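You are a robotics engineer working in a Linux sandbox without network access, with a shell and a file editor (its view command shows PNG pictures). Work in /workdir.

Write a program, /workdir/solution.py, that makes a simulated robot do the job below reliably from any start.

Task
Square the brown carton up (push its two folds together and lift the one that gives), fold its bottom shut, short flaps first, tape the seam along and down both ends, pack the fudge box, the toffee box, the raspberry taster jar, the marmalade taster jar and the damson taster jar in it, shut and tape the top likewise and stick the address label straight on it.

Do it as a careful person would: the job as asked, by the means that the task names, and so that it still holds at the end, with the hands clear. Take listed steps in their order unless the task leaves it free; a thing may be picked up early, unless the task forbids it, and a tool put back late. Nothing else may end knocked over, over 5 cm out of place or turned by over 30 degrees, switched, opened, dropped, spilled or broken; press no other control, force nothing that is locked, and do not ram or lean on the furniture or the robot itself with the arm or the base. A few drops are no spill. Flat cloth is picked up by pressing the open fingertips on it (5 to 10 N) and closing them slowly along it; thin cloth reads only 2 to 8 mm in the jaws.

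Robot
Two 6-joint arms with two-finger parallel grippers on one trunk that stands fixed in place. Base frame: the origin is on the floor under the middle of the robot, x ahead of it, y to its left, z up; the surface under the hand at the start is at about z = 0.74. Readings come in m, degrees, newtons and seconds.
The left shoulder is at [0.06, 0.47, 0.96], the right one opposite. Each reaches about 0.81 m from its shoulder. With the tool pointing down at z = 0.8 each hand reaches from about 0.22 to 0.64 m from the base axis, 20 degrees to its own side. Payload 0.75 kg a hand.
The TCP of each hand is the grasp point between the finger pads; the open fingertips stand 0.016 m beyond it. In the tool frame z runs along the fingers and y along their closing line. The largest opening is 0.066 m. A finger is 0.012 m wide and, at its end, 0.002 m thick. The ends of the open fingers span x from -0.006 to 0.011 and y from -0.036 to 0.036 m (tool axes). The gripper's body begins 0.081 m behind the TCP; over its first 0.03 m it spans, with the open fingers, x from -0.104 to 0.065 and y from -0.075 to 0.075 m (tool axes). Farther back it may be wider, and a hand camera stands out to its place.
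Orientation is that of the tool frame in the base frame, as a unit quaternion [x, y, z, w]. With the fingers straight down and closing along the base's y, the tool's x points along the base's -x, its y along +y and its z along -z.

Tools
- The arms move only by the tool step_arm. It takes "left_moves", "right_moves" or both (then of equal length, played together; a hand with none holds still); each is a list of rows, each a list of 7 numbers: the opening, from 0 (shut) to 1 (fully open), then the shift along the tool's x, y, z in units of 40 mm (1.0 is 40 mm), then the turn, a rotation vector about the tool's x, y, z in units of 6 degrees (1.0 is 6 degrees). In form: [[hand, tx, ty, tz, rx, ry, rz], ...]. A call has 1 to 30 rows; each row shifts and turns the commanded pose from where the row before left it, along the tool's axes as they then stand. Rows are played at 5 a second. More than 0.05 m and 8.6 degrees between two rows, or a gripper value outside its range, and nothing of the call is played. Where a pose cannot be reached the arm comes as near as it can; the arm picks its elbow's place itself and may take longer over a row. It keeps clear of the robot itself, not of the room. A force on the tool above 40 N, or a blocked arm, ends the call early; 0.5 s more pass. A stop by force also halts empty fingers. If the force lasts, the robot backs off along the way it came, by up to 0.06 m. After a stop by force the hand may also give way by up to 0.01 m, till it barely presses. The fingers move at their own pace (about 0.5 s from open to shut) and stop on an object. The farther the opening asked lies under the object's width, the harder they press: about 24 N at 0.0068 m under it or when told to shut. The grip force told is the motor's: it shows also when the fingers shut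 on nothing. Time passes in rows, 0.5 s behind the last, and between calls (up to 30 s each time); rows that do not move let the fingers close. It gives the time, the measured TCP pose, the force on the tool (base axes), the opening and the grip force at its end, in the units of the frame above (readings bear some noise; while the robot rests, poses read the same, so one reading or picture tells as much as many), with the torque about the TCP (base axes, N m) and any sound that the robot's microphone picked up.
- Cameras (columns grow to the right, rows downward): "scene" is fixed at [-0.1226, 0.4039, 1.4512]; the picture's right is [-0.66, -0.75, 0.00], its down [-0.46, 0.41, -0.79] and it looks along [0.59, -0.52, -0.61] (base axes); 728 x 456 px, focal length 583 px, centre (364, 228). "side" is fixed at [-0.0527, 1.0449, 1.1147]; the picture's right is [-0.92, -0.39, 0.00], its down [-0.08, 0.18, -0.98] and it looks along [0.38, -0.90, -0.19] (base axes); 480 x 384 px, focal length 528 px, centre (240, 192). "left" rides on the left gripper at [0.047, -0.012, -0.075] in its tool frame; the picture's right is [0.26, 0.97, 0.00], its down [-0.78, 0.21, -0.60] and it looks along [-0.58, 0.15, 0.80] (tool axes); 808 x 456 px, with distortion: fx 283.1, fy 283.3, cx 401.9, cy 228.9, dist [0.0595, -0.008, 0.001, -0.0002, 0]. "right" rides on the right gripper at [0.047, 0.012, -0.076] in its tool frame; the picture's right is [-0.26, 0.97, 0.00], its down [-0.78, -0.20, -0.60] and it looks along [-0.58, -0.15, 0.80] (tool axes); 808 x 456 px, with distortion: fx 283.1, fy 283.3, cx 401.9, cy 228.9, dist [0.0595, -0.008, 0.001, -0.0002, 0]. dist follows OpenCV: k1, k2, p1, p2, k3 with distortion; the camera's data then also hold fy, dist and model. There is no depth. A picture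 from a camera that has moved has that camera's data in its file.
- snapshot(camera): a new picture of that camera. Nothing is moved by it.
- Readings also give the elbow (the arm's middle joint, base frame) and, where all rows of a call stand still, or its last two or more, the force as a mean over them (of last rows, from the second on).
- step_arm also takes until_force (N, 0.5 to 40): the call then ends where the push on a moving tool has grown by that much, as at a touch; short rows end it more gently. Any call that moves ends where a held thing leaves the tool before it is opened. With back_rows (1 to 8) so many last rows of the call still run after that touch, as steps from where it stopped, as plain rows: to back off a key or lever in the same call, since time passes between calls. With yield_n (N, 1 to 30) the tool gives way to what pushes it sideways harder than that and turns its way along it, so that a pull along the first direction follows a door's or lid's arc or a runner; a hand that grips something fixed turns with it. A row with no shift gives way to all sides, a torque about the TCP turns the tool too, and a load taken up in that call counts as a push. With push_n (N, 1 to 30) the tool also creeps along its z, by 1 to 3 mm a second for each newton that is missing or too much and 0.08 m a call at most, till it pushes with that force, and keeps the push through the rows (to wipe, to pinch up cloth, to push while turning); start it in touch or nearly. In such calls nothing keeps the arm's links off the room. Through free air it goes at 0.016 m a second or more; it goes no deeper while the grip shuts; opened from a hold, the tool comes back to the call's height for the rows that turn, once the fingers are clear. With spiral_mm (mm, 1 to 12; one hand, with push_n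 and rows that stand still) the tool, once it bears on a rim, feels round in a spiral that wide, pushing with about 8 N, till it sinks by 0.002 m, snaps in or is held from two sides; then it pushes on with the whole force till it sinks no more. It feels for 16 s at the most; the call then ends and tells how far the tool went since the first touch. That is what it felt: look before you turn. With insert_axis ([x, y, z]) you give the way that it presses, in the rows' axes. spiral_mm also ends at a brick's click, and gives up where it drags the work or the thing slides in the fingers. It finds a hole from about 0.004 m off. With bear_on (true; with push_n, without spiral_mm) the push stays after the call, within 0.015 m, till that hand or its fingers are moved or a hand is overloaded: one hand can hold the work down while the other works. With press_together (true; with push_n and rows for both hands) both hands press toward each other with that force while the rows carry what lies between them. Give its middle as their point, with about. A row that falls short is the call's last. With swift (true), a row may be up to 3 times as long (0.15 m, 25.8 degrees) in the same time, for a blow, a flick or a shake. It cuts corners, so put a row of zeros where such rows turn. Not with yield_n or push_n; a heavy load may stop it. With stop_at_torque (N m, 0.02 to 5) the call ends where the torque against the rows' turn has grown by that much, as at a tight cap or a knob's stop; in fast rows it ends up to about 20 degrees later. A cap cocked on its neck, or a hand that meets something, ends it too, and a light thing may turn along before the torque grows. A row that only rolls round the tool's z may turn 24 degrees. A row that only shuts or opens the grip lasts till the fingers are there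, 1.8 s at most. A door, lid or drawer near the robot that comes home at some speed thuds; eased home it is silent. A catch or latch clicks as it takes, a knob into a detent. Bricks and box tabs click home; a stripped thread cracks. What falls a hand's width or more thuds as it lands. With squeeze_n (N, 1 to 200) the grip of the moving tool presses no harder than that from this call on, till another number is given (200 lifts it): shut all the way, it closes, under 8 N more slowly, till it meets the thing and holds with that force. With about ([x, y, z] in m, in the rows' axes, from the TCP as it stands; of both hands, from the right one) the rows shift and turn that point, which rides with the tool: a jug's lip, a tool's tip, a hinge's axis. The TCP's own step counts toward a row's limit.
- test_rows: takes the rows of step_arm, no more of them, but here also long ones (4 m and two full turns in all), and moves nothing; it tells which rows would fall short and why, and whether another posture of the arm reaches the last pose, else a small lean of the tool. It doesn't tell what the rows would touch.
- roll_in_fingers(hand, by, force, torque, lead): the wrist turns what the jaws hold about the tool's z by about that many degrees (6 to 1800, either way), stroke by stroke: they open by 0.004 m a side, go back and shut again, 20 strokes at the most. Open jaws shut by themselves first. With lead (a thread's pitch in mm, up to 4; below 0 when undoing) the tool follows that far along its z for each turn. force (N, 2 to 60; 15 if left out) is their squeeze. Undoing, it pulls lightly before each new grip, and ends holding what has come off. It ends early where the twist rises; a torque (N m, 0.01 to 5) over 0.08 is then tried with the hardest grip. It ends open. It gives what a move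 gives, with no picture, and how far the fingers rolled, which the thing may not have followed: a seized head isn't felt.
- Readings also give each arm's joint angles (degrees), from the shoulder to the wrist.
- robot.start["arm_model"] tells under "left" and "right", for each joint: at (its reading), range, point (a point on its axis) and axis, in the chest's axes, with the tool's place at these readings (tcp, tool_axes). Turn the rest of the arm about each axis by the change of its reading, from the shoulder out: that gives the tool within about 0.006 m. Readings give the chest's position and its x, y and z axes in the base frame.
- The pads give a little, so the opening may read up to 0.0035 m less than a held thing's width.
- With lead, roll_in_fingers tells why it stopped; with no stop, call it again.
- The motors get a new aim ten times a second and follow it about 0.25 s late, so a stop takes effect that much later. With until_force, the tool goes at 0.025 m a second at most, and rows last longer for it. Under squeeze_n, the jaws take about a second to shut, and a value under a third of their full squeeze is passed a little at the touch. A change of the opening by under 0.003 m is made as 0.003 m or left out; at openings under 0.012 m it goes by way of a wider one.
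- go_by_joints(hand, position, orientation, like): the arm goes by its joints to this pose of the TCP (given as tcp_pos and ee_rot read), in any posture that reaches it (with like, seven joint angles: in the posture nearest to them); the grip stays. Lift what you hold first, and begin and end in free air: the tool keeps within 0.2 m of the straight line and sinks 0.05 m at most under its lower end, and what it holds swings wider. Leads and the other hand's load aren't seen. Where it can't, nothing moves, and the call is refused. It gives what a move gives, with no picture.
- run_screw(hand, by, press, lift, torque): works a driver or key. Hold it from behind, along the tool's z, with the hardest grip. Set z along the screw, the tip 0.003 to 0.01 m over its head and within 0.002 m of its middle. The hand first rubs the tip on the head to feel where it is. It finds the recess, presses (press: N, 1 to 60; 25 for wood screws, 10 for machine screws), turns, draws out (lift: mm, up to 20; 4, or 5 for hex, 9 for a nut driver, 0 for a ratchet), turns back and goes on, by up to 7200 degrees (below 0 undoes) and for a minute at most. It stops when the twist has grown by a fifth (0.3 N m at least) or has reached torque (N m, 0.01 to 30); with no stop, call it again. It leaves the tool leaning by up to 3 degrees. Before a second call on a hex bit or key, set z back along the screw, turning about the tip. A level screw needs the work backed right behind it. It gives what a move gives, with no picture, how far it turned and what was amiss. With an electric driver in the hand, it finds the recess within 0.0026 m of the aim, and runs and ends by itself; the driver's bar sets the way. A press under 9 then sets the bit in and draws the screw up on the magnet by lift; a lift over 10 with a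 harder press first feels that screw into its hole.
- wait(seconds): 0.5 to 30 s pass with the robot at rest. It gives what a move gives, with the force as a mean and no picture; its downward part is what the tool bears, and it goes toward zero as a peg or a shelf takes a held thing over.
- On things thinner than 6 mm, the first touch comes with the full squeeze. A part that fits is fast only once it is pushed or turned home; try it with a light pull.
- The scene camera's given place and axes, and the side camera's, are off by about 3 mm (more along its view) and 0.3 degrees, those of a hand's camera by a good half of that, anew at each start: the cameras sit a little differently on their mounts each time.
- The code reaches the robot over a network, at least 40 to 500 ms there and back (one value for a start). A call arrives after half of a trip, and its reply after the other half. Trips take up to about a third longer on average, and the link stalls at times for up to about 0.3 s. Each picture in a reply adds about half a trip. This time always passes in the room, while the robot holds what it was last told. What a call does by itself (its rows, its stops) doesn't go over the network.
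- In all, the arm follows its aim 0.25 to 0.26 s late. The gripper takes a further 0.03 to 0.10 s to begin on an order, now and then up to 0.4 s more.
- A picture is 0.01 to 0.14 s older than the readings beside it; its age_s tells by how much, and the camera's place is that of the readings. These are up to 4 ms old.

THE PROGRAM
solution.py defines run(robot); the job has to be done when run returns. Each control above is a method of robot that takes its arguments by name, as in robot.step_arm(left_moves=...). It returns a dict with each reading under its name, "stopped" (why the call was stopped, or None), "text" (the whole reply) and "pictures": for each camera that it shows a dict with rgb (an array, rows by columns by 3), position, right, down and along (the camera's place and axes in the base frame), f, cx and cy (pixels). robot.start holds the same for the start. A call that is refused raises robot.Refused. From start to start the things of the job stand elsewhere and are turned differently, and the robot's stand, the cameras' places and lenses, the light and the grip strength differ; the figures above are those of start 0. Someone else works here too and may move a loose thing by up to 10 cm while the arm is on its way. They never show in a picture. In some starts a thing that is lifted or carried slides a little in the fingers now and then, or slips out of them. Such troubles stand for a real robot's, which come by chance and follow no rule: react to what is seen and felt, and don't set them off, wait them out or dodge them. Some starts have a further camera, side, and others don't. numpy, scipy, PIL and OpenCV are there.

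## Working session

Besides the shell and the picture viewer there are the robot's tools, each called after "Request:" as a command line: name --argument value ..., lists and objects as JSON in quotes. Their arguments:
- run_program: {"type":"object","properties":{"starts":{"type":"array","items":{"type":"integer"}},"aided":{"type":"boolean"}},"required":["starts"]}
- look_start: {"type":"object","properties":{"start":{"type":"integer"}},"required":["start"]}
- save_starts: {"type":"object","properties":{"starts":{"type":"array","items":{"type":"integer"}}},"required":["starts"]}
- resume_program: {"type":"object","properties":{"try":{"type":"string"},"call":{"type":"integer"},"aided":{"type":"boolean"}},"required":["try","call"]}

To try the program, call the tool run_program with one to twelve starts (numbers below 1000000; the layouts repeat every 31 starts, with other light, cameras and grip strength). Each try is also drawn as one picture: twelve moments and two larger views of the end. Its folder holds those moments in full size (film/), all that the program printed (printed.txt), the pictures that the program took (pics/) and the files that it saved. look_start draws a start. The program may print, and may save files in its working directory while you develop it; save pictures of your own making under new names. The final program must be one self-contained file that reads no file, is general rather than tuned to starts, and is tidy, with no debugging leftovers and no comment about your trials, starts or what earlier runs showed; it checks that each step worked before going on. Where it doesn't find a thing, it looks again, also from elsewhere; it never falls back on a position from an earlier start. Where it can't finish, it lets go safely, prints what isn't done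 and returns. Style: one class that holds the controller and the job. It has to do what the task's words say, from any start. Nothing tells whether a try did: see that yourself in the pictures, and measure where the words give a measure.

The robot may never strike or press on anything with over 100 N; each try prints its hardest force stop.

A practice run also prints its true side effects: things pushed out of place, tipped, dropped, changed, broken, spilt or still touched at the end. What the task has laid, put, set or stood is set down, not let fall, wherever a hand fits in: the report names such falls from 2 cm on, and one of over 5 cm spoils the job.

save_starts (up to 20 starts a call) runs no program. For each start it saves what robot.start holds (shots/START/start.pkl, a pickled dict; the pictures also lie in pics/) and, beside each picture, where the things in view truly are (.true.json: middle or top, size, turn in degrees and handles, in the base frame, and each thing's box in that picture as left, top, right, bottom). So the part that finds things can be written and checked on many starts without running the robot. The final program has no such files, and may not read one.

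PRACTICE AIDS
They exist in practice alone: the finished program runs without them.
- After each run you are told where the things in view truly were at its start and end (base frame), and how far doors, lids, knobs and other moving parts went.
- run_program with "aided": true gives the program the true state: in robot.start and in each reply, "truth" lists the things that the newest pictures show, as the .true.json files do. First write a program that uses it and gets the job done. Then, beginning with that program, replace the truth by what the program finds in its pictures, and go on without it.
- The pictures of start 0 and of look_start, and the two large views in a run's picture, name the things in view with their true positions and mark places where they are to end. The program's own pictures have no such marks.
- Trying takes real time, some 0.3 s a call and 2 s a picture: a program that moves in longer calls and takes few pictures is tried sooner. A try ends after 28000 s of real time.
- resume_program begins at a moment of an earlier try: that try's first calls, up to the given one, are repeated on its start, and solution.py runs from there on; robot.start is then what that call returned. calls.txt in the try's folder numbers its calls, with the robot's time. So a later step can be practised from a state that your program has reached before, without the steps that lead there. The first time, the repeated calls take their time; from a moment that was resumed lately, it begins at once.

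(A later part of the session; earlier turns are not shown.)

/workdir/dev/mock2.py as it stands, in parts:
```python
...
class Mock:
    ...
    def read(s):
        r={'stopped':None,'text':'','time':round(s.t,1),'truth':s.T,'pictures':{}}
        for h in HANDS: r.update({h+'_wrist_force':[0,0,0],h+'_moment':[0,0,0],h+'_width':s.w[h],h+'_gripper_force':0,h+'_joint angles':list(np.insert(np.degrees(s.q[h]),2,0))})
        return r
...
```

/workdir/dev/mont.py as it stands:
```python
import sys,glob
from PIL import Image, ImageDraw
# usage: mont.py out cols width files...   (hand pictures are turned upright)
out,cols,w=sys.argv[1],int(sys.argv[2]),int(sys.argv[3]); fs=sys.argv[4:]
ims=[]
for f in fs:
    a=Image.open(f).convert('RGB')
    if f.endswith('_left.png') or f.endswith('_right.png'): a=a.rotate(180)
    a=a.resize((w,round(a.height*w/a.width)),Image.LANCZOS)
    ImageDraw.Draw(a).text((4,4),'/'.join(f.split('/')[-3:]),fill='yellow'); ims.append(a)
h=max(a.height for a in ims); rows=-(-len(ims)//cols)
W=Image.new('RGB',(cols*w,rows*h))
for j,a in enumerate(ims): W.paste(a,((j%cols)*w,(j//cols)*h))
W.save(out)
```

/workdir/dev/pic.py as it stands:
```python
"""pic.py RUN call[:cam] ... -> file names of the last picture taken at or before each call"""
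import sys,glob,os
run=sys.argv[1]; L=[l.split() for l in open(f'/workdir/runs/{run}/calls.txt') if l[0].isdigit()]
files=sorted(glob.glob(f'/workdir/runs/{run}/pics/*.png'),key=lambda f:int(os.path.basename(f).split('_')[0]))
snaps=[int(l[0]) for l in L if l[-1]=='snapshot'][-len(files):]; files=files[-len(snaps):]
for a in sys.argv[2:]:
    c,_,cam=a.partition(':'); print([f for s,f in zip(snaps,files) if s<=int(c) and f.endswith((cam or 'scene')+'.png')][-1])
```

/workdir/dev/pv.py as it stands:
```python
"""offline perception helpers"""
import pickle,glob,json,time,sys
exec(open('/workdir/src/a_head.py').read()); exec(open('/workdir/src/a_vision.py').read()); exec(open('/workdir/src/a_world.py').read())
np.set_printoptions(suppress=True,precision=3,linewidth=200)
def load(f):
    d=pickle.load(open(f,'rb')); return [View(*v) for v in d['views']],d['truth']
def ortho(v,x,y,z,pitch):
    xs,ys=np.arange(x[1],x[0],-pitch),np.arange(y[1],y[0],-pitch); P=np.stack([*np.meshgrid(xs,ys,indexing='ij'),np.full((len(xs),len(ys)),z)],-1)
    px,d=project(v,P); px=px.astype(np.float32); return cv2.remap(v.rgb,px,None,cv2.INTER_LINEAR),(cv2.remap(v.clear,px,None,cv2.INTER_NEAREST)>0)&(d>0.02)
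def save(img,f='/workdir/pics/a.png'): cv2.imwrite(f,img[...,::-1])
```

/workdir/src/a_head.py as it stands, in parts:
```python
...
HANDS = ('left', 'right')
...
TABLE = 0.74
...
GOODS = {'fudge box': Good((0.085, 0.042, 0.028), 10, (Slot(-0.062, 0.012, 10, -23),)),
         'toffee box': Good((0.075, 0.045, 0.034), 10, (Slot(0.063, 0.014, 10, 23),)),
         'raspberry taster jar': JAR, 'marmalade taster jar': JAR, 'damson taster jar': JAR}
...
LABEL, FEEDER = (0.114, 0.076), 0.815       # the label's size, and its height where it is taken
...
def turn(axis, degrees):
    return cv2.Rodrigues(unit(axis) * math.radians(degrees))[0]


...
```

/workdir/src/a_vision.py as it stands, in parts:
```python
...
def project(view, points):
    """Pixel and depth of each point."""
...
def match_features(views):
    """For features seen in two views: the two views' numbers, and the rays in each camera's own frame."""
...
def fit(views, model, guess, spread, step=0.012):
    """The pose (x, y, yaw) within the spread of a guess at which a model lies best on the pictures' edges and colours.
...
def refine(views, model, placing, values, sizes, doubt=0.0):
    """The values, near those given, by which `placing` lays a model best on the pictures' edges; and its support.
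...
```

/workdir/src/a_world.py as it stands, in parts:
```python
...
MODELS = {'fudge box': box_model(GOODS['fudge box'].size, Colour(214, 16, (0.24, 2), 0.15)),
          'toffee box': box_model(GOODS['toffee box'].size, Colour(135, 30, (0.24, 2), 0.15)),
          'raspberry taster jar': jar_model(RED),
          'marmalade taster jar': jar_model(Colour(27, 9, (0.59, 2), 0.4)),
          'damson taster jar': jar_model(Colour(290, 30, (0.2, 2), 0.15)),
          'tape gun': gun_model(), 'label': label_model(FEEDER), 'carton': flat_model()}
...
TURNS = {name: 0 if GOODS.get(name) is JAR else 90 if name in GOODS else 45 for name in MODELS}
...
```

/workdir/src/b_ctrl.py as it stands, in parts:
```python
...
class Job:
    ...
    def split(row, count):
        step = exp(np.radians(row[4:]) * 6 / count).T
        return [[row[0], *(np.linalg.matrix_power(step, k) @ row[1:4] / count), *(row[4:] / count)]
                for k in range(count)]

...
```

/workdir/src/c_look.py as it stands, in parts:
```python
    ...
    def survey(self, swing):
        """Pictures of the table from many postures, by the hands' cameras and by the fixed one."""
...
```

```bash
cd /workdir && export OMP_NUM_THREADS=1 OPENBLAS_NUM_THREADS=1; ls runs/*/survey.views | wc -l; cat > /tmp/sv.py <<'E'
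exec(open('/workdir/dev/pv.py').read())
import sys
for f in sys.argv[1:]:
    views,T=load(f)
    o=f.split('/')[1]
    for name in ('label','marmalade taster jar'):
        r=fit(views,MODELS[name],(0.47,0,0),(0.25,0.55,TURNS[name]),0.016)
        t=T.get({'label':'address label'}.get(name,name))
        o+=f" | {name[:3]} {np.round(r[2:5],2)} err {np.round((r.place-t['centre'][:2])*1000) if t else None}"
    print(o,flush=True)
E
(python3 /tmp/sv.py runs/076_start{58,33,42,86,44}/survey.views > /tmp/o1 &  python3 /tmp/sv.py runs/076_start{59,34,68,50,43}/survey.views > /tmp/o2; wait); cat /tmp/o1 /tmp/o2
```

```text
43
076_start58 | lab [0.21 0.73 9.22] err [3. 8.] | mar [ 0.4   0.92 10.91] err [2. 1.]
076_start33 | lab [0.5  0.98 9.47] err [-7. -1.] | mar [0.4  0.42 4.31] err [-5. -2.]
076_start42 | lab [ 0.5   0.98 10.  ] err [5. 0.] | mar [ 0.5   1.   10.95] err [ 6. -0.]
076_start86 | lab [0.41 0.95 9.1 ] err [-3.  0.] | mar [0.42 0.88 8.25] err [-2.  1.]
076_start44 | lab [0.53 0.99 8.42] err [3. 8.] | mar [0.5  0.96 7.75] err [1. 4.]
076_start59 | lab [ 0.49  0.98 10.9 ] err [  4. -10.] | mar [0.49 0.91 8.  ] err [ 6. -7.]
076_start34 | lab [ 0.57  0.99 10.65] err [-4.  6.] | mar [0.48 0.71 8.84] err [-4.  2.]
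076_start68 | lab [0.52 0.99 9.24] err [6. 5.] | mar [0.5  0.91 7.43] err [4. 3.]
076_start50 | lab [0.52 0.97 9.88] err [-4.  1.] | mar [0.47 0.88 9.56] err [-4.  0.]
076_start43 | lab [0.52 0.99 8.44] err [-5. -1.] | mar [0.5  0.93 8.11] err [-4. -1.]
```

```bash
cd /workdir && export OMP_NUM_THREADS=1; cat > /tmp/sv2.py <<'E'
exec(open('/workdir/dev/pv.py').read())
views,T=load('/workdir/runs/076_start58/survey.views')
t=T['address label']; print(t)
c=np.array(t['centre'])
r=fit(views,MODELS['label'],(0.47,0,0),(0.25,0.55,45),0.016); print(r[:5])
ims=[]
for v in views:
    im,ok=ortho(v,(c[0]-0.09,c[0]+0.09),(c[1]-0.09,c[1]+0.09),FEEDER,0.001)
    if ok.mean()>0.7: 
        im=im.copy()
        P=np.array([[a*LABEL[0]/2,b*LABEL[1]/2,0] for a,b in((1,1),(1,-1),(-1,-1),(-1,1))])@turn(Z,r.yaw).T+np.r_[r.place,0]
        for p in P: cv2.circle(im,(int((c[1]+0.09-p[1])*1000),int((c[0]+0.09-p[0])*1000)),2,(255,0,0),-1)
        ims.append(im[:180,:180])
ims=ims[:10]
while len(ims)%5: ims.append(ims[0]*0)
save(np.vstack([np.hstack(ims[i:i+5]) for i in range(0,len(ims),5)]))
print(FEEDER,LABEL)
E
python3 /tmp/sv2.py
```

```text
{'name': 'address label', 'centre': [0.622, -0.056, 0.815], 'size': [0.076, 0.114, 0.0], 'yaw': -77.0, 'tilt': 0, 'foot_top_z': [0.814, 0.816]}
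(array([ 0.625, -0.048]), 13.88456000538714, np.float64(0.20607607520720583), np.float64(0.7349986528596861), np.float64(9.216461688280106))
0.815 (0.114, 0.076)
```

View /workdir/pics/a.png

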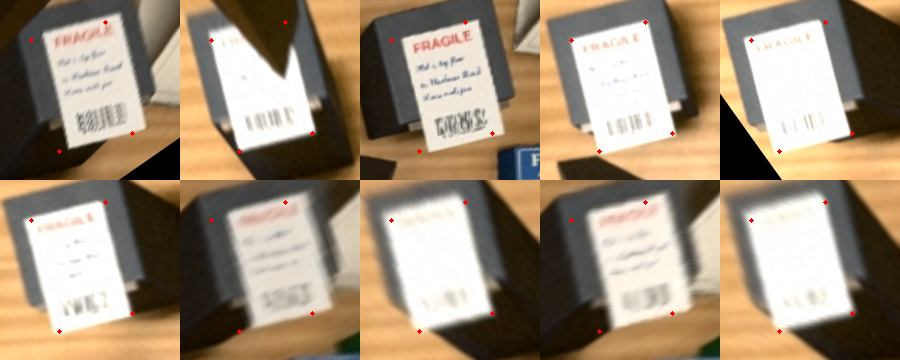

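```bash
cd /workdir && export OMP_NUM_THREADS=1; cat > /tmp/sv3.py <<'E'
exec(open('/workdir/dev/pv.py').read())
TN={'tape gun':'red tape gun','label':'address label','carton':'brown carton'}
for f in sys.argv[1:]:
    views,T=load(f); print(f)
    for name in (*GOODS,'label','tape gun'):
        t=T[TN.get(name,name)]; c=np.array(t['centre']); o=name[:6]
        for cam in HANDS:
            V=[v for v in views if v.camera==cam]
            r=fit(V,MODELS[name],(c[0],c[1],0),(0.03,0.03,TURNS[name]),0.008)
            s,q=refine(V, MODELS[name], lambda x: (turn(Z, r.yaw), np.r_[r.place, 0] + x / 1000), np.zeros(3), (4, 1))
            o+=f" | {cam[0]} e{np.round((r.place-c[:2])*1000)} q{r.edges:.2f} 3d{np.round((r.place-c[:2])*1000+s[:2])} z{s[2]:.1f} q{q:.2f}"
        s,q=refine(views, MODELS[name], lambda x: (turn(Z, r.yaw), np.r_[r.place, 0] + x / 1000), np.zeros(3), (16,4, 1))
        print(o,f'| both {np.round((r.place-c[:2])*1000+s[:2])} z{s[2]:.1f} q{q:.2f}', c[:2])
    a,b,rays=match_features(views); cam=np.array([v.camera=='left' for v in views])
    print('LL',(cam[a]&cam[b]).sum(),'RR',(~cam[a]&~cam[b]).sum(),'LR',(cam[a]!=cam[b]).sum())
E
(python3 /tmp/sv3.py runs/076_start58/survey.views > /tmp/o1 &  python3 /tmp/sv3.py runs/076_start{86,42}/survey.views > /tmp/o2; wait); cat /tmp/o1 /tmp/o2; grep -n "SURVEY\|JOINT_ERROR\|MOUNT_ERROR" -A3 src/a_head.py | head -40
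```

```text
runs/076_start58/survey.views
fudge  | l e[ 5. -5.] q0.40 3d[ 4. -1.] z3.8 q0.45 | r e[4. 5.] q0.38 3d[2. 4.] z4.4 q0.46 | both [2. 3.] z6.6 q0.45 [ 0.552 -0.199]
toffee | l e[ 6. -5.] q0.28 3d[5. 1.] z6.2 q0.35 | r e[5. 5.] q0.39 3d[3. 4.] z4.9 q0.49 | both [3. 4.] z6.5 q0.44 [ 0.593 -0.299]
raspbe | l e[ 1. -2.] q0.53 3d[ 1. -1.] z0.6 q0.58 | r e[-1.  4.] q0.48 3d[-1.  5.] z-1.2 q0.50 | both [0. 1.] z2.9 q0.56 [0.342 0.103]
marmal | l e[ 3. -1.] q0.53 3d[1. 1.] z3.0 q0.59 | r e[3. 7.] q0.46 3d[2. 5.] z2.5 q0.52 | both [0. 3.] z4.6 q0.56 [ 0.504 -0.027]
damson | l e[2. 0.] q0.55 3d[2. 1.] z2.0 q0.62 | r e[0. 5.] q0.55 3d[0. 7.] z-1.3 q0.56 | both [1. 2.] z2.3 q0.62 [0.421 0.128]
label | l e[ 5. -4.] q0.46 3d[3. 1.] z4.7 q0.57 | r e[3. 8.] q0.35 3d[0. 4.] z6.5 q0.56 | both [0. 4.] z7.0 q0.55 [ 0.622 -0.056]
tape g | l e[ 12. -25.] q0.40 3d[ 11. -23.] z1.6 q0.44 | r e[10.  3.] q0.33 3d[8. 5.] z5.6 q0.47 | both [8. 5.] z6.8 q0.45 [ 0.408 -0.552]
LL 326 RR 1365 LR 395
runs/076_start86/survey.views
fudge  | l e[-5.  3.] q0.33 3d[-0. -0.] z-6.3 q0.41 | r e[-5. -3.] q0.39 3d[0. 2.] z-6.5 q0.51 | both [-1.  0.] z-5.3 q0.46 [0.605 0.041]
toffee | l e[-2.  7.] q0.36 3d[ 2. -2.] z-7.4 q0.49 | r e[-6.  0.] q0.37 3d[-0.  1.] z-6.3 q0.53 | both [-0.  1.] z-5.6 q0.51 [ 0.625 -0.209]
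raspbe | l e[-3.  2.] q0.52 3d[-2. -4.] z-6.1 q0.60 | r e[-1. -5.] q0.54 3d[-2.  4.] z-5.7 q0.61 | both [-2. -0.] z-2.9 q0.63 [0.295 0.045]
marmal | l e[-3.  2.] q0.49 3d[-1. -1.] z-4.9 q0.57 | r e[-1. -4.] q0.43 3d[-1.  4.] z-6.0 q0.50 | both [-2.  0.] z-3.5 q0.56 [0.401 0.104]
damson | l e[-3. -0.] q0.52 3d[-2. -1.] z-4.0 q0.63 | r e[-1. -7.] q0.49 3d[-0.  7.] z-10.0 q0.59 | both [-1. -1.] z-4.6 q0.63 [0.416 0.194]
label | l e[-4.  1.] q0.51 3d[-1.  0.] z-4.1 q0.61 | r e[-2. -4.] q0.42 3d[1. 4.] z-6.4 q0.54 | both [-1.  0.] z-3.9 q0.57 [0.596 0.173]
tape g | l e[7. 7.] q0.35 3d[7. 5.] z-1.2 q0.39 | r e[2. 3.] q0.38 3d[2. 3.] z-2.1 q0.43 | both [3. 3.] z-2.6 q0.40 [ 0.42  -0.451]
LL 721 RR 1225 LR 1212
runs/076_start42/survey.views
fudge  | l e[ 3. -2.] q0.24 3d[2. 0.] z3.4 q0.29 | r e[5. 0.] q0.43 3d[ 5. -0.] z0.8 q0.49 | both [ 3. -1.] z2.0 q0.40 [ 0.592 -0.122]
toffee | l e[ 3. -2.] q0.44 3d[ 4. -2.] z1.4 q0.50 | r e[ 4. -1.] q0.48 3d[ 4. -1.] z0.6 q0.53 | both [ 3. -1.] z1.7 q0.52 [ 0.61  -0.241]
raspbe | l e[5. 1.] q0.54 3d[4. 0.] z-0.2 q0.60 | r e[4. 2.] q0.59 3d[3. 3.] z-2.1 q0.59 | both [4. 0.] z0.3 q0.62 [0.316 0.165]
marmal | l e[ 6. -1.] q0.51 3d[ 4. -0.] z0.6 q0.59 | r e[6. 1.] q0.49 3d[5. 2.] z-1.4 q0.54 | both [ 5. -0.] z0.7 q0.58 [0.491 0.119]
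damson | l e[5. 0.] q0.54 3d[5. 0.] z0.1 q0.60 | r e[5. 1.] q0.59 3d[5. 3.] z-2.2 q0.62 | both [5. 0.] z0.1 q0.64 [0.355 0.084]
label | l e[ 5. -2.] q0.53 3d[4. 0.] z2.7 q0.61 | r e[5. 2.] q0.55 3d[5. 0.] z1.9 q0.60 | both [ 5. -0.] z2.2 q0.61 [0.56  0.002]
tape g | l e[4. 9.] q0.30 3d[  4. -16.] z-18.4 q0.32 | r e[8. 1.] q0.40 3d[8. 1.] z1.7 q0.45 | both [8. 1.] z1.7 q0.45 [ 0.438 -0.45 ]
LL 484 RR 1298 LR 568
29:JOINT_ERROR = np.array([0.015, 0.015, 0.015, 0.04, 0.04, 0.04])
30:MOUNT_ERROR = np.array([0.0025, 0.0025, 0.0025, 0.003, 0.003, 0.003])
31:SURVEY = [(45, 12, 78, 0, 80, 45), (50, 5, 80, -15, 100, 30), (45, -25, 120, 0, 55, 65), (30, 10, 85, 45, 40, 95),
32-          (-10, -10, 110, 40, 35, 115), (-10, 20, 70, 50, 105, 65), (-15, -10, 120, 45, 105, -20),
33-          (0, -25, 120, 20, 90, -35), (-10, -30, 120, 5, 65, -55)]
34-REST = (15, -15, 100, 0, 85, 15)
```

```bash
cd /workdir && export OMP_NUM_THREADS=1; cat > /tmp/sv4.py <<'E'
exec(open('/workdir/dev/pv.py').read())
for f in sorted(glob.glob('/workdir/runs/07[0-6]_*/survey.views')):
    views,T=load(f)
    if 'marmalade taster jar' not in T: continue
    o=f.split('/')[3]
    for name in ('marmalade taster jar',):
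        c=np.array(T[name]['centre']); r=fit(views,MODELS[name],(c[0],c[1],0),(0.015,0.015,0),0.006)
        P=np.array(MODELS[name].spots)+np.r_[r.place,0]
        G=np.array([[0.3,-0.3,TABLE],[0.5,-0.35,TABLE],[0.3,0.3,TABLE],[0.45,0.3,TABLE],[0.3,0.4,TABLE]])
        for cam in HANDS:
            L=[];W=[]
            for v in views:
                if v.camera!=cam: continue
                for Q,O in((P,L),(G,W)):
                    px,d=project(v,Q); px=px.astype(np.float32)[None]
                    ok=(cv2.remap(v.clear,px,None,cv2.INTER_NEAREST)[0]>0)&(d>0.03)
                    hsv=cv2.cvtColor(cv2.remap(v.rgb,px,None,cv2.INTER_LINEAR).astype(np.float32)/255,cv2.COLOR_RGB2HSV)[0]
                    O+=list(hsv[ok])
            L=np.array(L);W=np.array(W)
            o+=f" | {cam[0]} h{np.percentile(L[:,0],[15,50,85]).round()} s{np.percentile(L[:,1],[15,50,85]).round(2)} v{np.median(L[:,2]):.2f} T{np.median(W,0).round(2)}"
        print(o.replace('. ',' '),f'tint {r.tint:.2f}',flush=True)
E
python3 /tmp/sv4.py | sed 's/  */ /g'
```

```text
071_start12 | l h[28 29 30.] s[0.74 0.79 0.82] v0.93 T[32.33 0.48 0.61] | r h[28 29 31.] s[0.6 0.69 0.81] v1.00 T[30.98 0.45 0.85] tint 0.92
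071_start20 | l h[23 25 26.] s[0.6 0.69 0.73] v0.88 T[31.05 0.51 0.7 ] | r h[23 24 24.] s[0.64 0.65 0.66] v0.92 T[32.53 0.52 0.68] tint 0.87
071_start24 | l h[24 24 26.] s[0.63 0.64 0.72] v0.90 T[30.33 0.45 0.79] | r h[22 23 24.] s[0.53 0.54 0.58] v0.99 T[30 0.45 0.89] tint 0.68
071_start6 | l h[27 28 28.] s[0.82 0.84 0.9 ] v0.93 T[30.88 0.54 0.78] | r h[26 29 29.] s[0.75 0.92 0.93] v0.84 T[32.49 0.53 0.76] tint 0.97
074_start11 | l h[27 29 30.] s[0.68 0.72 0.77] v0.95 T[34.5 0.4 0.73] | r h[26 28 31.] s[0.62 0.63 0.82] v0.89 T[34.29 0.39 0.69] tint 0.92
074_start14 | l h[25 26 27.] s[0.74 0.76 0.81] v0.97 T[30.88 0.53 0.83] | r h[23 24 25.] s[0.61 0.64 0.71] v0.88 T[32.07 0.5 0.76] tint 0.95
074_start19 | l h[26 27 28.] s[0.7 0.78 0.83] v0.95 T[31.21 0.49 0.82] | r h[25 27 28.] s[0.66 0.79 0.85] v0.85 T[30.68 0.46 0.72] tint 0.85
074_start2 | l h[25 26 26.] s[0.7 0.7 0.71] v0.94 T[31.6 0.5 0.74] | r h[22 23 24.] s[0.55 0.62 0.63] v0.88 T[32.21 0.48 0.76] tint 0.76
074_start27 | l h[28 28 29.] s[0.72 0.74 0.76] v0.91 T[35.44 0.35 0.63] | r h[24 26 27.] s[0.58 0.68 0.7 ] v0.99 T[32.36 0.45 0.81] tint 0.94
074_start37 | l h[29 29 30.] s[0.85 0.88 0.89] v0.88 T[32.33 0.49 0.69] | r h[30 30 32.] s[0.77 0.89 0.91] v0.83 T[33.61 0.47 0.75] tint 0.96
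074_start55 | l h[28 28 30.] s[0.67 0.69 0.74] v0.92 T[36.16 0.4 0.8 ] | r h[26 26 28.] s[0.53 0.56 0.59] v0.93 T[35.14 0.37 0.75] tint 0.79
074_start8 | l h[25 25 26.] s[0.68 0.7 0.72] v1.00 T[30.75 0.54 0.87] | r h[23 23 24.] s[0.59 0.6 0.65] v0.93 T[31.8 0.49 0.8 ] tint 0.76
075_start1 | l h[27 28 29.] s[0.69 0.76 0.8 ] v0.88 T[33.87 0.55 0.67] | r h[25 25 26.] s[0.64 0.66 0.69] v0.98 T[29.68 0.79 0.75] tint 0.97
075_start15 | l h[30 31 31.] s[0.86 0.89 0.91] v0.86 T[33.34 0.47 0.7 ] | r h[29 29 30.] s[0.79 0.8 0.91] v0.91 T[33.25 0.48 0.7 ] tint 0.96
075_start20 | l h[23 25 26.] s[0.59 0.69 0.72] v0.88 T[31.3 0.53 0.69] | r h[23 24 24.] s[0.63 0.64 0.65] v0.92 T[32.22 0.51 0.67] tint 0.86
075_start24 | l h[24 24 26.] s[0.63 0.64 0.72] v0.89 T[30.35 0.45 0.78] | r h[22 23 24.] s[0.53 0.56 0.56] v0.97 T[29.68 0.44 0.89] tint 0.69
075_start25 | l h[25 27 27.] s[0.72 0.78 0.81] v0.95 T[28.59 0.49 0.73] | r h[24 26 28.] s[0.61 0.64 0.66] v0.96 T[31.76 0.43 0.75] tint 0.94
075_start3 | l h[28 29 29.] s[0.81 0.85 0.87] v0.90 T[30 0.52 0.71] | r h[27 27 28.] s[0.74 0.75 0.77] v0.86 T[31.67 0.5 0.67] tint 1.00
075_start5 | l h[26 27 28.] s[0.75 0.77 0.83] v0.83 T[31.17 0.5 0.65] | r h[26 26 27.] s[0.63 0.66 0.68] v0.99 T[32.67 0.47 0.73] tint 0.98
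075_start8 | l h[25 25 27.] s[0.68 0.7 0.72] v1.00 T[31.06 0.53 0.91] | r h[22 23 24.] s[0.59 0.6 0.64] v0.95 T[31.38 0.49 0.83] tint 0.81
075_start9 | l h[23 26 28.] s[0.56 0.66 0.71] v0.97 T[31.73 0.48 0.8 ] | r h[24 24 25.] s[0.67 0.68 0.68] v0.82 T[30 0.52 0.73] tint 0.83
076_start33 | l h[22 23 23.] s[0.62 0.62 0.63] v0.98 T[29.14 0.48 0.84] | r h[22 22 23.] s[0.47 0.51 0.56] v0.99 T[30.98 0.47 0.89] tint 0.42
076_start34 | l h[26 27 28.] s[0.64 0.67 0.76] v0.95 T[32.06 0.45 0.83] | r h[24 25 25.] s[0.54 0.55 0.57] v0.85 T[32.55 0.4 0.77] tint 0.71
076_start42 | l h[27 29 29.] s[0.77 0.84 0.87] v0.92 T[29.64 0.47 0.67] | r h[28 30 31.] s[0.71 0.74 0.86] v0.96 T[32.73 0.41 0.69] tint 1.00
076_start43 | l h[29 30 31.] s[0.73 0.78 0.8 ] v0.94 T[35.2 0.51 0.64] | r h[26 27 28.] s[0.72 0.74 0.82] v0.85 T[30.91 0.5 0.67] tint 0.93
076_start44 | l h[26 28 29.] s[0.69 0.76 0.81] v0.96 T[32.31 0.48 0.75] | r h[23 24 24.] s[0.67 0.68 0.69] v0.94 T[27.92 0.53 0.8 ] tint 0.96
076_start50 | l h[26 28 29.] s[0.68 0.77 0.8 ] v0.87 T[32.25 0.45 0.72] | r h[28 29 29.] s[0.64 0.78 0.84] v0.96 T[31.7 0.47 0.81] tint 0.88
076_start58 | l h[27 28 29.] s[0.8 0.82 0.86] v0.89 T[32.79 0.44 0.71] | r h[30 33 36.] s[0.68 0.72 0.75] v1.00 T[33.33 0.47 0.93] tint 0.92
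076_start59 | l h[27 28 28.] s[0.67 0.74 0.75] v0.91 T[32.86 0.43 0.75] | r h[29 29 30.] s[0.58 0.61 0.65] v0.93 T[38.58 0.35 0.75] tint 0.90
076_start68 | l h[25 26 28.] s[0.69 0.71 0.83] v0.82 T[30 0.41 0.71] | r h[24 26 28.] s[0.63 0.74 0.85] v0.91 T[32.12 0.43 0.78] tint 0.91
076_start86 | l h[27 27 29.] s[0.72 0.73 0.77] v0.98 T[32.79 0.47 0.81] | r h[25 26 27.] s[0.59 0.6 0.63] v0.88 T[34.09 0.44 0.76] tint 0.88
```

```bash
cd /workdir && sed -n 1,80p src/a_head.py; sed -n 143,157p runs/076_start86/calls.txt | cut -c1-260
```

```text
"""Erects a carton, packs it, tapes it shut and labels it with two soft-jointed arms."""
import contextlib
import itertools
import math
from collections import namedtuple

import cv2
import numpy as np
from scipy.optimize import least_squares, minimize
from scipy.spatial.distance import cdist
from scipy.spatial.transform import Rotation
from scipy.stats import theilslopes

X, Y, Z = np.eye(3)
HANDS = ('left', 'right')
OTHER = {'left': 'right', 'right': 'left'}
SIDE = {'left': 1.0, 'right': -1.0}         # sign of y on the hand's own side

# The arm: six joints from the shoulder out.
LOW = np.radians([-170, -100, 5, -170, 10, -170])
HIGH = np.radians([170, 66, 170, 170, 123, 170])
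PLAY = np.radians([0.15, 0.65, 0.48, 0.25, 0.28, 0.28])    # lag that friction leaves in each joint
STIFFNESS = np.array([100.0, 265.0, 240.0, 15.0, 37.0, 10.0])    # N m per radian
UPPER_ARM, FOREARM, WRIST = np.array([0.06, 0.0, 0.3]), 0.3, 0.1997
FLANGE = np.array([[0, 0, 1.0], [0, 1, 0], [-1, 0, 0]])
SPAN, TIP = 0.066, 0.016                    # largest opening; fingertips beyond the TCP

# Usual errors of the joints' readings and of a hand camera's place and axes, and postures that show them.
JOINT_ERROR = np.array([0.015, 0.015, 0.015, 0.04, 0.04, 0.04])
MOUNT_ERROR = np.array([0.0025, 0.0025, 0.0025, 0.003, 0.003, 0.003])
SURVEY = [(45, 12, 78, 0, 80, 45), (50, 5, 80, -15, 100, 30), (45, -25, 120, 0, 55, 65), (30, 10, 85, 45, 40, 95),
          (-10, -10, 110, 40, 35, 115), (-10, 20, 70, 50, 105, 65), (-15, -10, 120, 45, 105, -20),
          (0, -25, 120, 20, 90, -35), (-10, -30, 120, 5, 65, -55)]
REST = (15, -15, 100, 0, 85, 15)

TABLE = 0.74
LENGTH, WIDTH, DEPTH, FLAP, BOARD = 0.21, 0.15, 0.101, 0.076, 0.0035      # the carton

# Where it is worked on.
PACKING, TAPING, TAPING_YAW = np.array([0.37, 0.0]), np.array([0.365, -0.095]), 50.0

# Its flaps: the way out, the hinge's distance from the middle and its depth under the rim.
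FLAPS = {'left': (Y, LENGTH / 2, 0.004), 'right': (-Y, LENGTH / 2, 0.004),
         'far': (X, WIDTH / 2, 0.0), 'near': (-X, WIDTH / 2, 0.0)}
LONG = ('far', 'near')

# The tape gun in its own frame: x from the handle to the nose, y toward the blade.
ROLLER, HANDLE = np.array([0.141, -0.051, 0.0]), np.array([-0.046, -0.0165, -0.009])
GUN_MIDDLE = TABLE + 0.029      # the height of that frame while the gun lies on its side
GUN_TILT, GUN_DROOP = 37, 3     # of the fingers toward its nose; of the lifted gun, until its handle meets the hand

# The seam is taped in four stretches. Each has a way for the roller to come by and places for it to press on, given
# along the seam, up from the rim and by the gun's lean; the way that it presses; and how often the tape rips on it.
Stretch = namedtuple('Stretch', 'way places along down rips')
END = LENGTH / 2 + 0.014
STRETCHES = (Stretch([(-END - 0.025, -0.04, 53), (-END - 0.012, -0.05, 54)],
                     [(-END, up, 55) for up in np.linspace(-0.05, -0.006, 5)], 6, 1.8, 3),
             Stretch([(-END - 0.006, 0.018, 40), (-0.1, 0.024, 15), (-0.099, 0.022, -10)],
                     [(along, 0.012, -10) for along in np.linspace(-0.099, -0.055, 5)], 0, 9, 3),
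             Stretch([(-0.049, 0.022, -10)], [(along, 0.012, -10) for along in np.linspace(-0.049, 0.097, 14)], 0, 9, 9),
             Stretch([(0.11, 0.022, -25), (END + 0.01, 0.014, -48), (END + 0.009, -0.004, -67)],
                     [(END, up, -68 - up * 130) for up in np.linspace(-0.004, -0.048, 5)], -6, 1.8, 3))

# What is packed: its size, the squeeze that it bears, and the places for its kind in the order of filling.
# A place lies along and across the carton; the hand tilts toward its camera and leans along the carton for it.
Good, Slot = namedtuple('Good', 'size squeeze slots'), namedtuple('Slot', 'along across tilt lean')
JAR = Good((0.044, 0.044, 0.042), 18, (Slot(-0.017, 0.047, 20, 0), Slot(-0.017, -0.045, -9, 0), Slot(0.011, 0.001, 5, 0)))
GOODS = {'fudge box': Good((0.085, 0.042, 0.028), 10, (Slot(-0.062, 0.012, 10, -23),)),
         'toffee box': Good((0.075, 0.045, 0.034), 10, (Slot(0.063, 0.014, 10, 23),)),
         'raspberry taster jar': JAR, 'marmalade taster jar': JAR, 'damson taster jar': JAR}
SWINGS = list(itertools.product(range(-50, 41, 10), (1, -1)))      # of the hand off the label's length; its camera's side
LABEL, FEEDER = (0.114, 0.076), 0.815       # the label's size, and its height where it is taken
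TILTS = (0, 12, 24, 36, 48, -12)    # of the hand, for taking a thing from one spot to another
HOLD, FLOOR = 0.013, -0.092     # the fingertips under a thing's top; the carton's floor under its rim

# A place for the tool: position, axes, opening (None keeps it) and the force it is to exert.
Aim = namedtuple('Aim', 'p R grip push', defaults=(None, (0.0, 0.0, 0.0)))
Block = namedtuple('Block', 'centre R half')
View = namedtuple('View', 'camera rgb lens distortion place position axes clear')
Colour = namedtuple('Colour', 'hue tolerance saturation value')
143 202.6 s step_arm
144 202.8 s snapshot
145 203.1 s snapshot
146 205.5 s step_arm
147 210.2 s step_arm
148 211.6 s step_arm
149 212.5 s step_arm
150 212.7 s snapshot
151 213.0 s snapshot
152 216.0 s step_arm
153 216.9 s step_arm
154 217.1 s snapshot
155 217.4 s snapshot
156 225.0 s step_arm
157 226.0 s step_arm
```

```bash
cd /workdir && cat src/b_ctrl.py; python3 dev/pic.py 076_start86 145:left 145:scene 155:left 155:scene
```

```text
class Mishap(Exception):
    """A step did not go as it should."""


class Job:
    def __init__(self, robot):
        self.robot, self.reading = robot, robot.start
        self.offset = {h: np.zeros(6) for h in HANDS}       # true joint angles less their readings
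        self.rise = np.zeros(3)                             # where the arms truly stand, less where they are said to
        self.command = {h: self.joints(h) for h in HANDS}   # what the robot holds, as it reads joints
        self.lag = {h: np.zeros(6) for h in HANDS}          # which way each joint moved last
        self.trim = {h: np.zeros(6) for h in HANDS}
        self.aim = {h: Aim(*self.pose(h), 1.0) for h in HANDS}
        self.contact = {h: Z * TIP for h in HANDS}          # where a hand exerts its force, in its own frame
        self.load = {h: np.empty((0, 3)) for h in HANDS}    # points on what a hand carries
        self.blocks = {'table': [slab((-0.5, 1.5), (-1.5, 1.5), (0, TABLE))], 'stand': [slab((-0.6, 0.18), (-0.6, 0.6), (0, 0.83))]}
        self.held = dict.fromkeys(HANDS)
        self.level = dict.fromkeys(HANDS, 0.0)              # where each hand feels the table, less its height
        self.places, self.packed, self.keep_out = {}, [], []
        self.opened, self.rim, self.yaw, self.flaps = 0, None, 0.0, dict(UNFOLDED)
        self.turning, self.squaring, self.workplace, self.spread = None, None, None, None
        self.gun_place, self.gun_home = None, None          # where the gun belongs; the aim for taking or laying it
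        self.gun_axes, self.gun_width, self.seat, self.rips = None, 0.0, np.zeros(5), 0
        self.untaped, self.weight = [], None                # stretches of the seam; the aim that holds the flaps down
        self.taken_from, self.swing, self.labelled = {}, None, False
        self.random = np.random.default_rng(0)
        self.mount, self.mount_error = {}, {camera: np.zeros(6) for camera in (*HANDS, 'scene')}
        for h in HANDS:
            p, R = forward(h, np.radians(np.delete(robot.start['arm_model'][h]['at'], 2)))
            data = robot.start['pictures'][h]
            self.mount[h] = R.T @ (data['position'] - p), R.T @ camera_axes(data)

    @staticmethod
    def check(condition, complaint):
        if not condition:
            raise Mishap(complaint)

    # ---------------------------------------------------------------- moving the arms

    def joints(self, hand):
        return np.radians(np.delete(self.reading[hand + '_joint angles'], 2))

    def pose(self, hand):
        """Where the tool truly is."""
        p, R = forward(hand, self.joints(hand) + self.offset[hand])
        return p + self.rise, R

    def point(self, hand, on_tool):
        p, R = self.pose(hand)
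        return p + R @ on_tool

    def behind(self, hand):
        """How far the fingertips, or the working end of what they hold, stay behind their aim."""
        aim, contact = self.aim[hand], self.contact[hand]
        return aim.p + aim.R @ contact - self.point(hand, contact)

    def width(self, hand):
        return self.reading[hand + '_width']

    def free_hands(self):
        return [h for h in HANDS if not self.held[h]]

    def solve(self, hand, aim):
        q = inverse(hand, aim.p - self.rise, aim.R)
        if leeway(q) < -12 or (q < LOW - 0.06).any() or (q > HIGH + 0.05).any():
            raise Mishap(f'the {hand} hand cannot reach {np.round(aim.p, 3)}')
        return q

    def rows(self, hand, path, postures):
        """Rows for step_arm that lead the joints by their friction and by the force to be exerted."""
        rows = []
        for aim, before, q in zip(path, postures, postures[1:]):
            self.lag[hand] = np.clip(self.lag[hand] + (q - before) / 0.003, -1, 1)
            p, R, points, axes = linkage(hand, q)
            torque = np.cross(axes, p + R @ self.contact[hand] - points) @ aim.push
            command = q - self.offset[hand] + self.lag[hand] * PLAY + self.trim[hand] + torque / STIFFNESS
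            grip = self.aim[hand].grip if aim.grip is None else aim.grip
            (p0, R0), (p1, R1) = forward(hand, self.command[hand]), forward(hand, command)
            rows.append([grip, *(R0.T @ (p1 - p0) / 0.04), *(np.degrees(log(R0.T @ R1)) / 6)])
            self.command[hand], self.aim[hand] = command, aim._replace(grip=grip)
        return np.array(rows)

    def follow(self, paths, **options):
        """Plays a path for each hand given."""
        count = max(map(len, paths.values()))
        paths = {h: path + path[-1:] * (count - len(path)) for h, path in paths.items()}
        postures = {h: [self.solve(h, aim) for aim in (self.aim[h], *path)] for h, path in paths.items()}
        rows = {h: self.rows(h, path, postures[h]) for h, path in paths.items()}
        size = np.max([[np.linalg.norm(r[:, 1:4], axis=1) / 1.2, np.linalg.norm(r[:, 4:], axis=1) / 1.4]
                       for r in rows.values()], axis=(0, 1))
        parts = np.maximum(1, np.ceil(size)).astype(int)
        for h in rows:
            rows[h] = np.array([piece for row, n in zip(rows[h], parts) for piece in self.split(row, n)])
        for first in range(0, parts.sum(), 30):
            moves = {h + '_moves': r[first:first + 30].tolist() for h, r in rows.items()}
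            self.reading = self.robot.step_arm(**moves, **options)
            self.rips += self.reading['text'].partition('heard:')[2].partition('\n')[0].count('rip')
            if self.reading['stopped'] or 'commanded pose is now' in self.reading['text']:
                for h in HANDS:
                    self.command[h], self.lag[h], self.trim[h] = self.joints(h), np.zeros(6), np.zeros(6)
                    self.aim[h] = Aim(*self.pose(h), self.aim[h].grip)
                raise Mishap(self.reading['stopped'] or 'a move fell short')

    @staticmethod
    def split(row, count):
        step = exp(np.radians(row[4:]) * 6 / count).T
        return [[row[0], *(np.linalg.matrix_power(step, k) @ row[1:4] / count), *(row[4:] / count)]
                for k in range(count)]

    def move(self, speed=0.15, hold=0, options=None, **aims):
        """Straight moves through an aim or a list of aims for each hand given, in step with each other."""
        aims = {h: a if isinstance(a, list) else [a] for h, a in aims.items()}
        paths, last = {h: [] for h in aims}, dict(self.aim)
        for k in range(max(map(len, aims.values()))):
            goal = {h: a[min(k, len(a) - 1)] for h, a in aims.items()}
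            count = max(math.ceil(max(np.linalg.norm(a.p - last[h].p) * 5 / speed,
                                      np.linalg.norm(log(last[h].R.T @ a.R)) / min(0.13, 0.04 + speed),
                                      np.linalg.norm(np.subtract(a.push, last[h].push)) / 3, 0.5))
                        for h, a in goal.items())
            for h, a in goal.items():
                paths[h] += [between(last[h], a, (i + 1) / count) for i in range(count)]
            last = goal
        return self.follow({h: p + p[-1:] * hold for h, p in paths.items()}, **(options or {}))

    def settle(self, *hands, within=0.0015):
        """Takes out what the joints still lag behind their aim in free air."""
        for _ in range(3):
            late = [h for h in hands if np.linalg.norm(self.behind(h)) > within]
            if not late:
                return
            for h in late:
                error = self.solve(h, self.aim[h]) - self.joints(h) - self.offset[h]
                error[np.abs(error) < 0.0012] = 0
                same = np.sign(error) * self.lag[h] > 0.5
                self.trim[h] = np.clip(self.trim[h] + 0.8 * error * same, -0.03, 0.03)
                self.lag[h] = np.where(error == 0, self.lag[h], np.sign(error))
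            self.follow({h: [self.aim[h]] * 2 for h in late})

    def grip(self, hand, opening, **options):
        self.follow({hand: [self.aim[hand]._replace(grip=opening)] * 3}, **options)

    def body(self, hand, q, opening=1.0):
        """Points on the hand, its load and its arm, and the radius round each."""
        p, R, joints, _ = linkage(hand, q)
        shape = np.vstack([SHAPES[round(opening * 4)], self.load[hand]])
        t = np.linspace(0, 1, 9)[:, None]
        arm = np.vstack([joints[2] + (joints[3] - joints[2]) * t, joints[2] + (joints[1] - joints[2]) * t[:5]])
        return np.vstack([p + shape @ R.T, arm]), np.r_[np.zeros(len(shape)), np.full(len(arm), 0.035)]

    def obstacles(self, *but):
        return [block for name, blocks in self.blocks.items() if name not in (*but, *self.held.values()) for block in blocks]

    def clearance(self, hand, q, opening=1.0, blocks=None, other=None):
        """Least distance of an arm from the known things and from the other arm at its joints `other`."""
        points, radius = self.body(hand, q, opening)
        least = (gap(points, blocks or self.obstacles()) - radius).min()
        return least if other is None else min(least, self.apart(hand, q, other))

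    def apart(self, hand, q, other):
        (points, radius), (theirs, their_radius) = self.body(hand, q), self.body(OTHER[hand], other)
        return (cdist(points[::2], theirs[::2]) - radius[::2, None] - their_radius[::2]).min() - 0.02

    def route(self, hand, aim, other):
        """Joint angles along a way clear of things, found by growing two trees toward each other."""
        start, goal = self.solve(hand, self.aim[hand]), self.solve(hand, aim)
        opening, slope = max(self.aim[hand].grip, aim.grip or 0), 0.4       # slope: how fast the way gets clear at its ends
        ends = [(q, self.clearance(hand, q, opening, other=other) - 0.003) for q in (start, goal)]

        def free(a, b):
            for t in np.linspace(1, 0, 1 + math.ceil(np.linalg.norm((b - a) * REACH) / 0.015 + 1e-9))[:-1]:
                q = a + (b - a) * t
                need = min(0.03, *(c + slope * np.linalg.norm((q - end) * REACH) for end, c in ends))
                if leeway(q) < min(0, leeway(start), leeway(goal)) - 2 or self.clearance(hand, q, opening, other=other) < need:
                    return False
            return True

        way, trees = [start, goal] if free(start, goal) else None, ([[start]], [[goal]])
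        exits = [inverse(hand, end.p + Z * up - end.R[:, 2] * back, end.R)
                 for up, back in ((0.06, 0), (0.03, 0.05), (0.12, 0), (0.09, 0.08)) for end in (self.aim[hand], aim)]
        for attempt in range(1500):
            if way:
                break
            own, far, slope = trees[attempt % 2], trees[1 - attempt % 2], 0.4 if attempt < 150 else 0.1
            branch = own[self.random.integers(len(own)) * (attempt >= len(exits))]
            q = np.clip(branch[-1] + self.random.normal(0, 0.05, 6) / REACH + [0, -0.1, 0, 0, 0, 0], LOW, HIGH)
            q = exits[attempt] if attempt < len(exits) else q
            if leeway(q) >= 0 and free(branch[-1], q):
                own.append(branch + [q])
                nearest = sorted(far, key=lambda b: np.linalg.norm((b[-1] - q) * REACH))[:3]
                way = next(((own[-1] + b[::-1])[::-1 if attempt % 2 else 1] for b in nearest if free(q, b[-1])), None)
        self.check(way, f'there is no clear way for the {hand} arm')
        short = [0]
        while short[-1] < len(way) - 1:
            i = short[-1]
            short.append(next(j for j in range(len(way) - 1, i, -1) if j == i + 1 or free(way[i], way[j])))
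        path = []
        for a, b in zip(short, short[1:]):
            step = way[b] - way[a]
            (p0, R0), (p1, R1) = forward(hand, way[a]), forward(hand, way[b])
            count = math.ceil(max(np.linalg.norm(p1 - p0) / 0.04, np.linalg.norm(log(R0.T @ R1)) / 0.125,
                                  np.abs(step).max() / 0.14, 0.5))
            path += [way[a] + step * (k + 1) / count for k in range(count)]
        return path

    def travel(self, **aims):
        """Takes each hand given to its aim through free air; an idle hand that is in the way withdraws."""
        here = {h: self.solve(h, self.aim[h]) for h in HANDS}
        for h in set(HANDS) - set(aims):
            idle = not self.held[h] and not np.any(self.aim[h].push)
            if idle and self.apart(h, here[h], self.solve(OTHER[h], aims[OTHER[h]])) < 0.08:
                aims = {h: self.rest_aim(h), **aims}
        there = {h: self.solve(h, aim) for h, aim in aims.items()}
        ways = {h: self.route(h, aim, here[OTHER[h]] if len(aims) == 1 else None) for h, aim in aims.items()}
        if len(ways) == 2:
            count = max(map(len, ways.values()))
            gaps = [self.apart('left', *(ways[h][min(k, len(ways[h]) - 1)] for h in HANDS)) for k in range(count)]
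            if min(gaps) < min(0.02, gaps[0], gaps[-1]) - 0.005:
                for h in sorted(HANDS, key=lambda h: -self.apart(h, there[h], here[OTHER[h]])):
                    self.play_route({h: self.route(h, aims[h], self.solve(OTHER[h], self.aim[OTHER[h]]))}, aims)
                return
        self.play_route(ways, aims)

    def play_route(self, ways, aims):
        for h in ways:
            self.trim[h] = np.zeros(6)
        self.follow({h: [Aim(*forward(h, q), aims[h].grip) for q in way] + [aims[h]] for h, way in ways.items()})

    @staticmethod
    def rest_aim(hand):
        return Aim(*forward(hand, np.radians(REST)), 1.0)
/workdir/runs/076_start86/pics/163_left.png
/workdir/runs/076_start86/pics/164_scene.png
/workdir/runs/076_start86/pics/173_left.png
/workdir/runs/076_start86/pics/174_scene.png
```

```bash
cd /workdir && cat dev/pic.py; ls runs/076_start86/pics/*.png | sed 's/.*\///' | tr '\n' ' ' | cut -c1-2500; sed -n 135,160p runs/076_start86/calls.txt | cut -c1-100 | tr '\n' ';'
```

```text
"""pic.py RUN call[:cam] ... -> file names of the last picture taken at or before each call"""
import sys,glob,os
run=sys.argv[1]; L=[l.split() for l in open(f'/workdir/runs/{run}/calls.txt') if l[0].isdigit()]
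files=sorted(glob.glob(f'/workdir/runs/{run}/pics/*.png'),key=lambda f:int(os.path.basename(f).split('_')[0]))
snaps=[int(l[0]) for l in L if l[-1]=='snapshot'][-len(files):]; files=files[-len(snaps):]
for a in sys.argv[2:]:
    c,_,cam=a.partition(':'); print([f for s,f in zip(snaps,files) if s<=int(c) and f.endswith((cam or 'scene')+'.png')][-1])
000_left.png 000_right.png 000_scene.png 000_side.png 003_left.png 004_right.png 005_scene.png 008_left.png 009_right.png 013_left.png 014_right.png 018_left.png 019_right.png 022_left.png 023_right.png 025_scene.png 028_left.png 029_right.png 033_left.png 034_right.png 037_left.png 039_right.png 042_left.png 043_right.png 044_scene.png 048_left.png 049_scene.png 056_left.png 057_scene.png 063_scene.png 071_scene.png 077_left.png 078_scene.png 083_left.png 084_scene.png 091_scene.png 099_scene.png 105_left.png 106_scene.png 113_left.png 115_scene.png 122_scene.png 129_scene.png 134_left.png 135_right.png 137_scene.png 144_left.png 145_right.png 146_scene.png 149_right.png 150_scene.png 159_right.png 160_scene.png 163_left.png 164_scene.png 169_left.png 170_scene.png 173_left.png 174_scene.png 177_right.png 178_scene.png 185_right.png 186_scene.png 192_scene.png 198_scene.png 203_left.png 204_scene.png 209_left.png 210_scene.png 218_scene.png 226_scene.png 229_scene.png 234_scene.png 239_scene.png 240_left.png 241_right.png 
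135 188.5 s step_arm;136 189.6 s step_arm;137 193.8 s step_arm;138 195.1 s step_arm;139 196.0 s step_arm;140 196.2 s snapshot;141 196.6 s snapshot;142 201.7 s step_arm;143 202.6 s step_arm;144 202.8 s snapshot;145 203.1 s snapshot;146 205.5 s step_arm;147 210.2 s step_arm;148 211.6 s step_arm;149 212.5 s step_arm;150 212.7 s snapshot;151 213.0 s snapshot;152 216.0 s step_arm;153 216.9 s step_arm;154 217.1 s snapshot;155 217.4 s snapshot;156 225.0 s step_arm;157 226.0 s step_arm;158 226.2 s snapshot;159 226.5 s snapshot;160 228.0 s step_arm;
```

```bash
cd /workdir && P=runs/076_start86/pics; python3 dev/mont.py pics/a.png 2 640 $P/163_left.png $P/164_scene.png $P/169_left.png $P/170_scene.png
```

```text
(no output)
```

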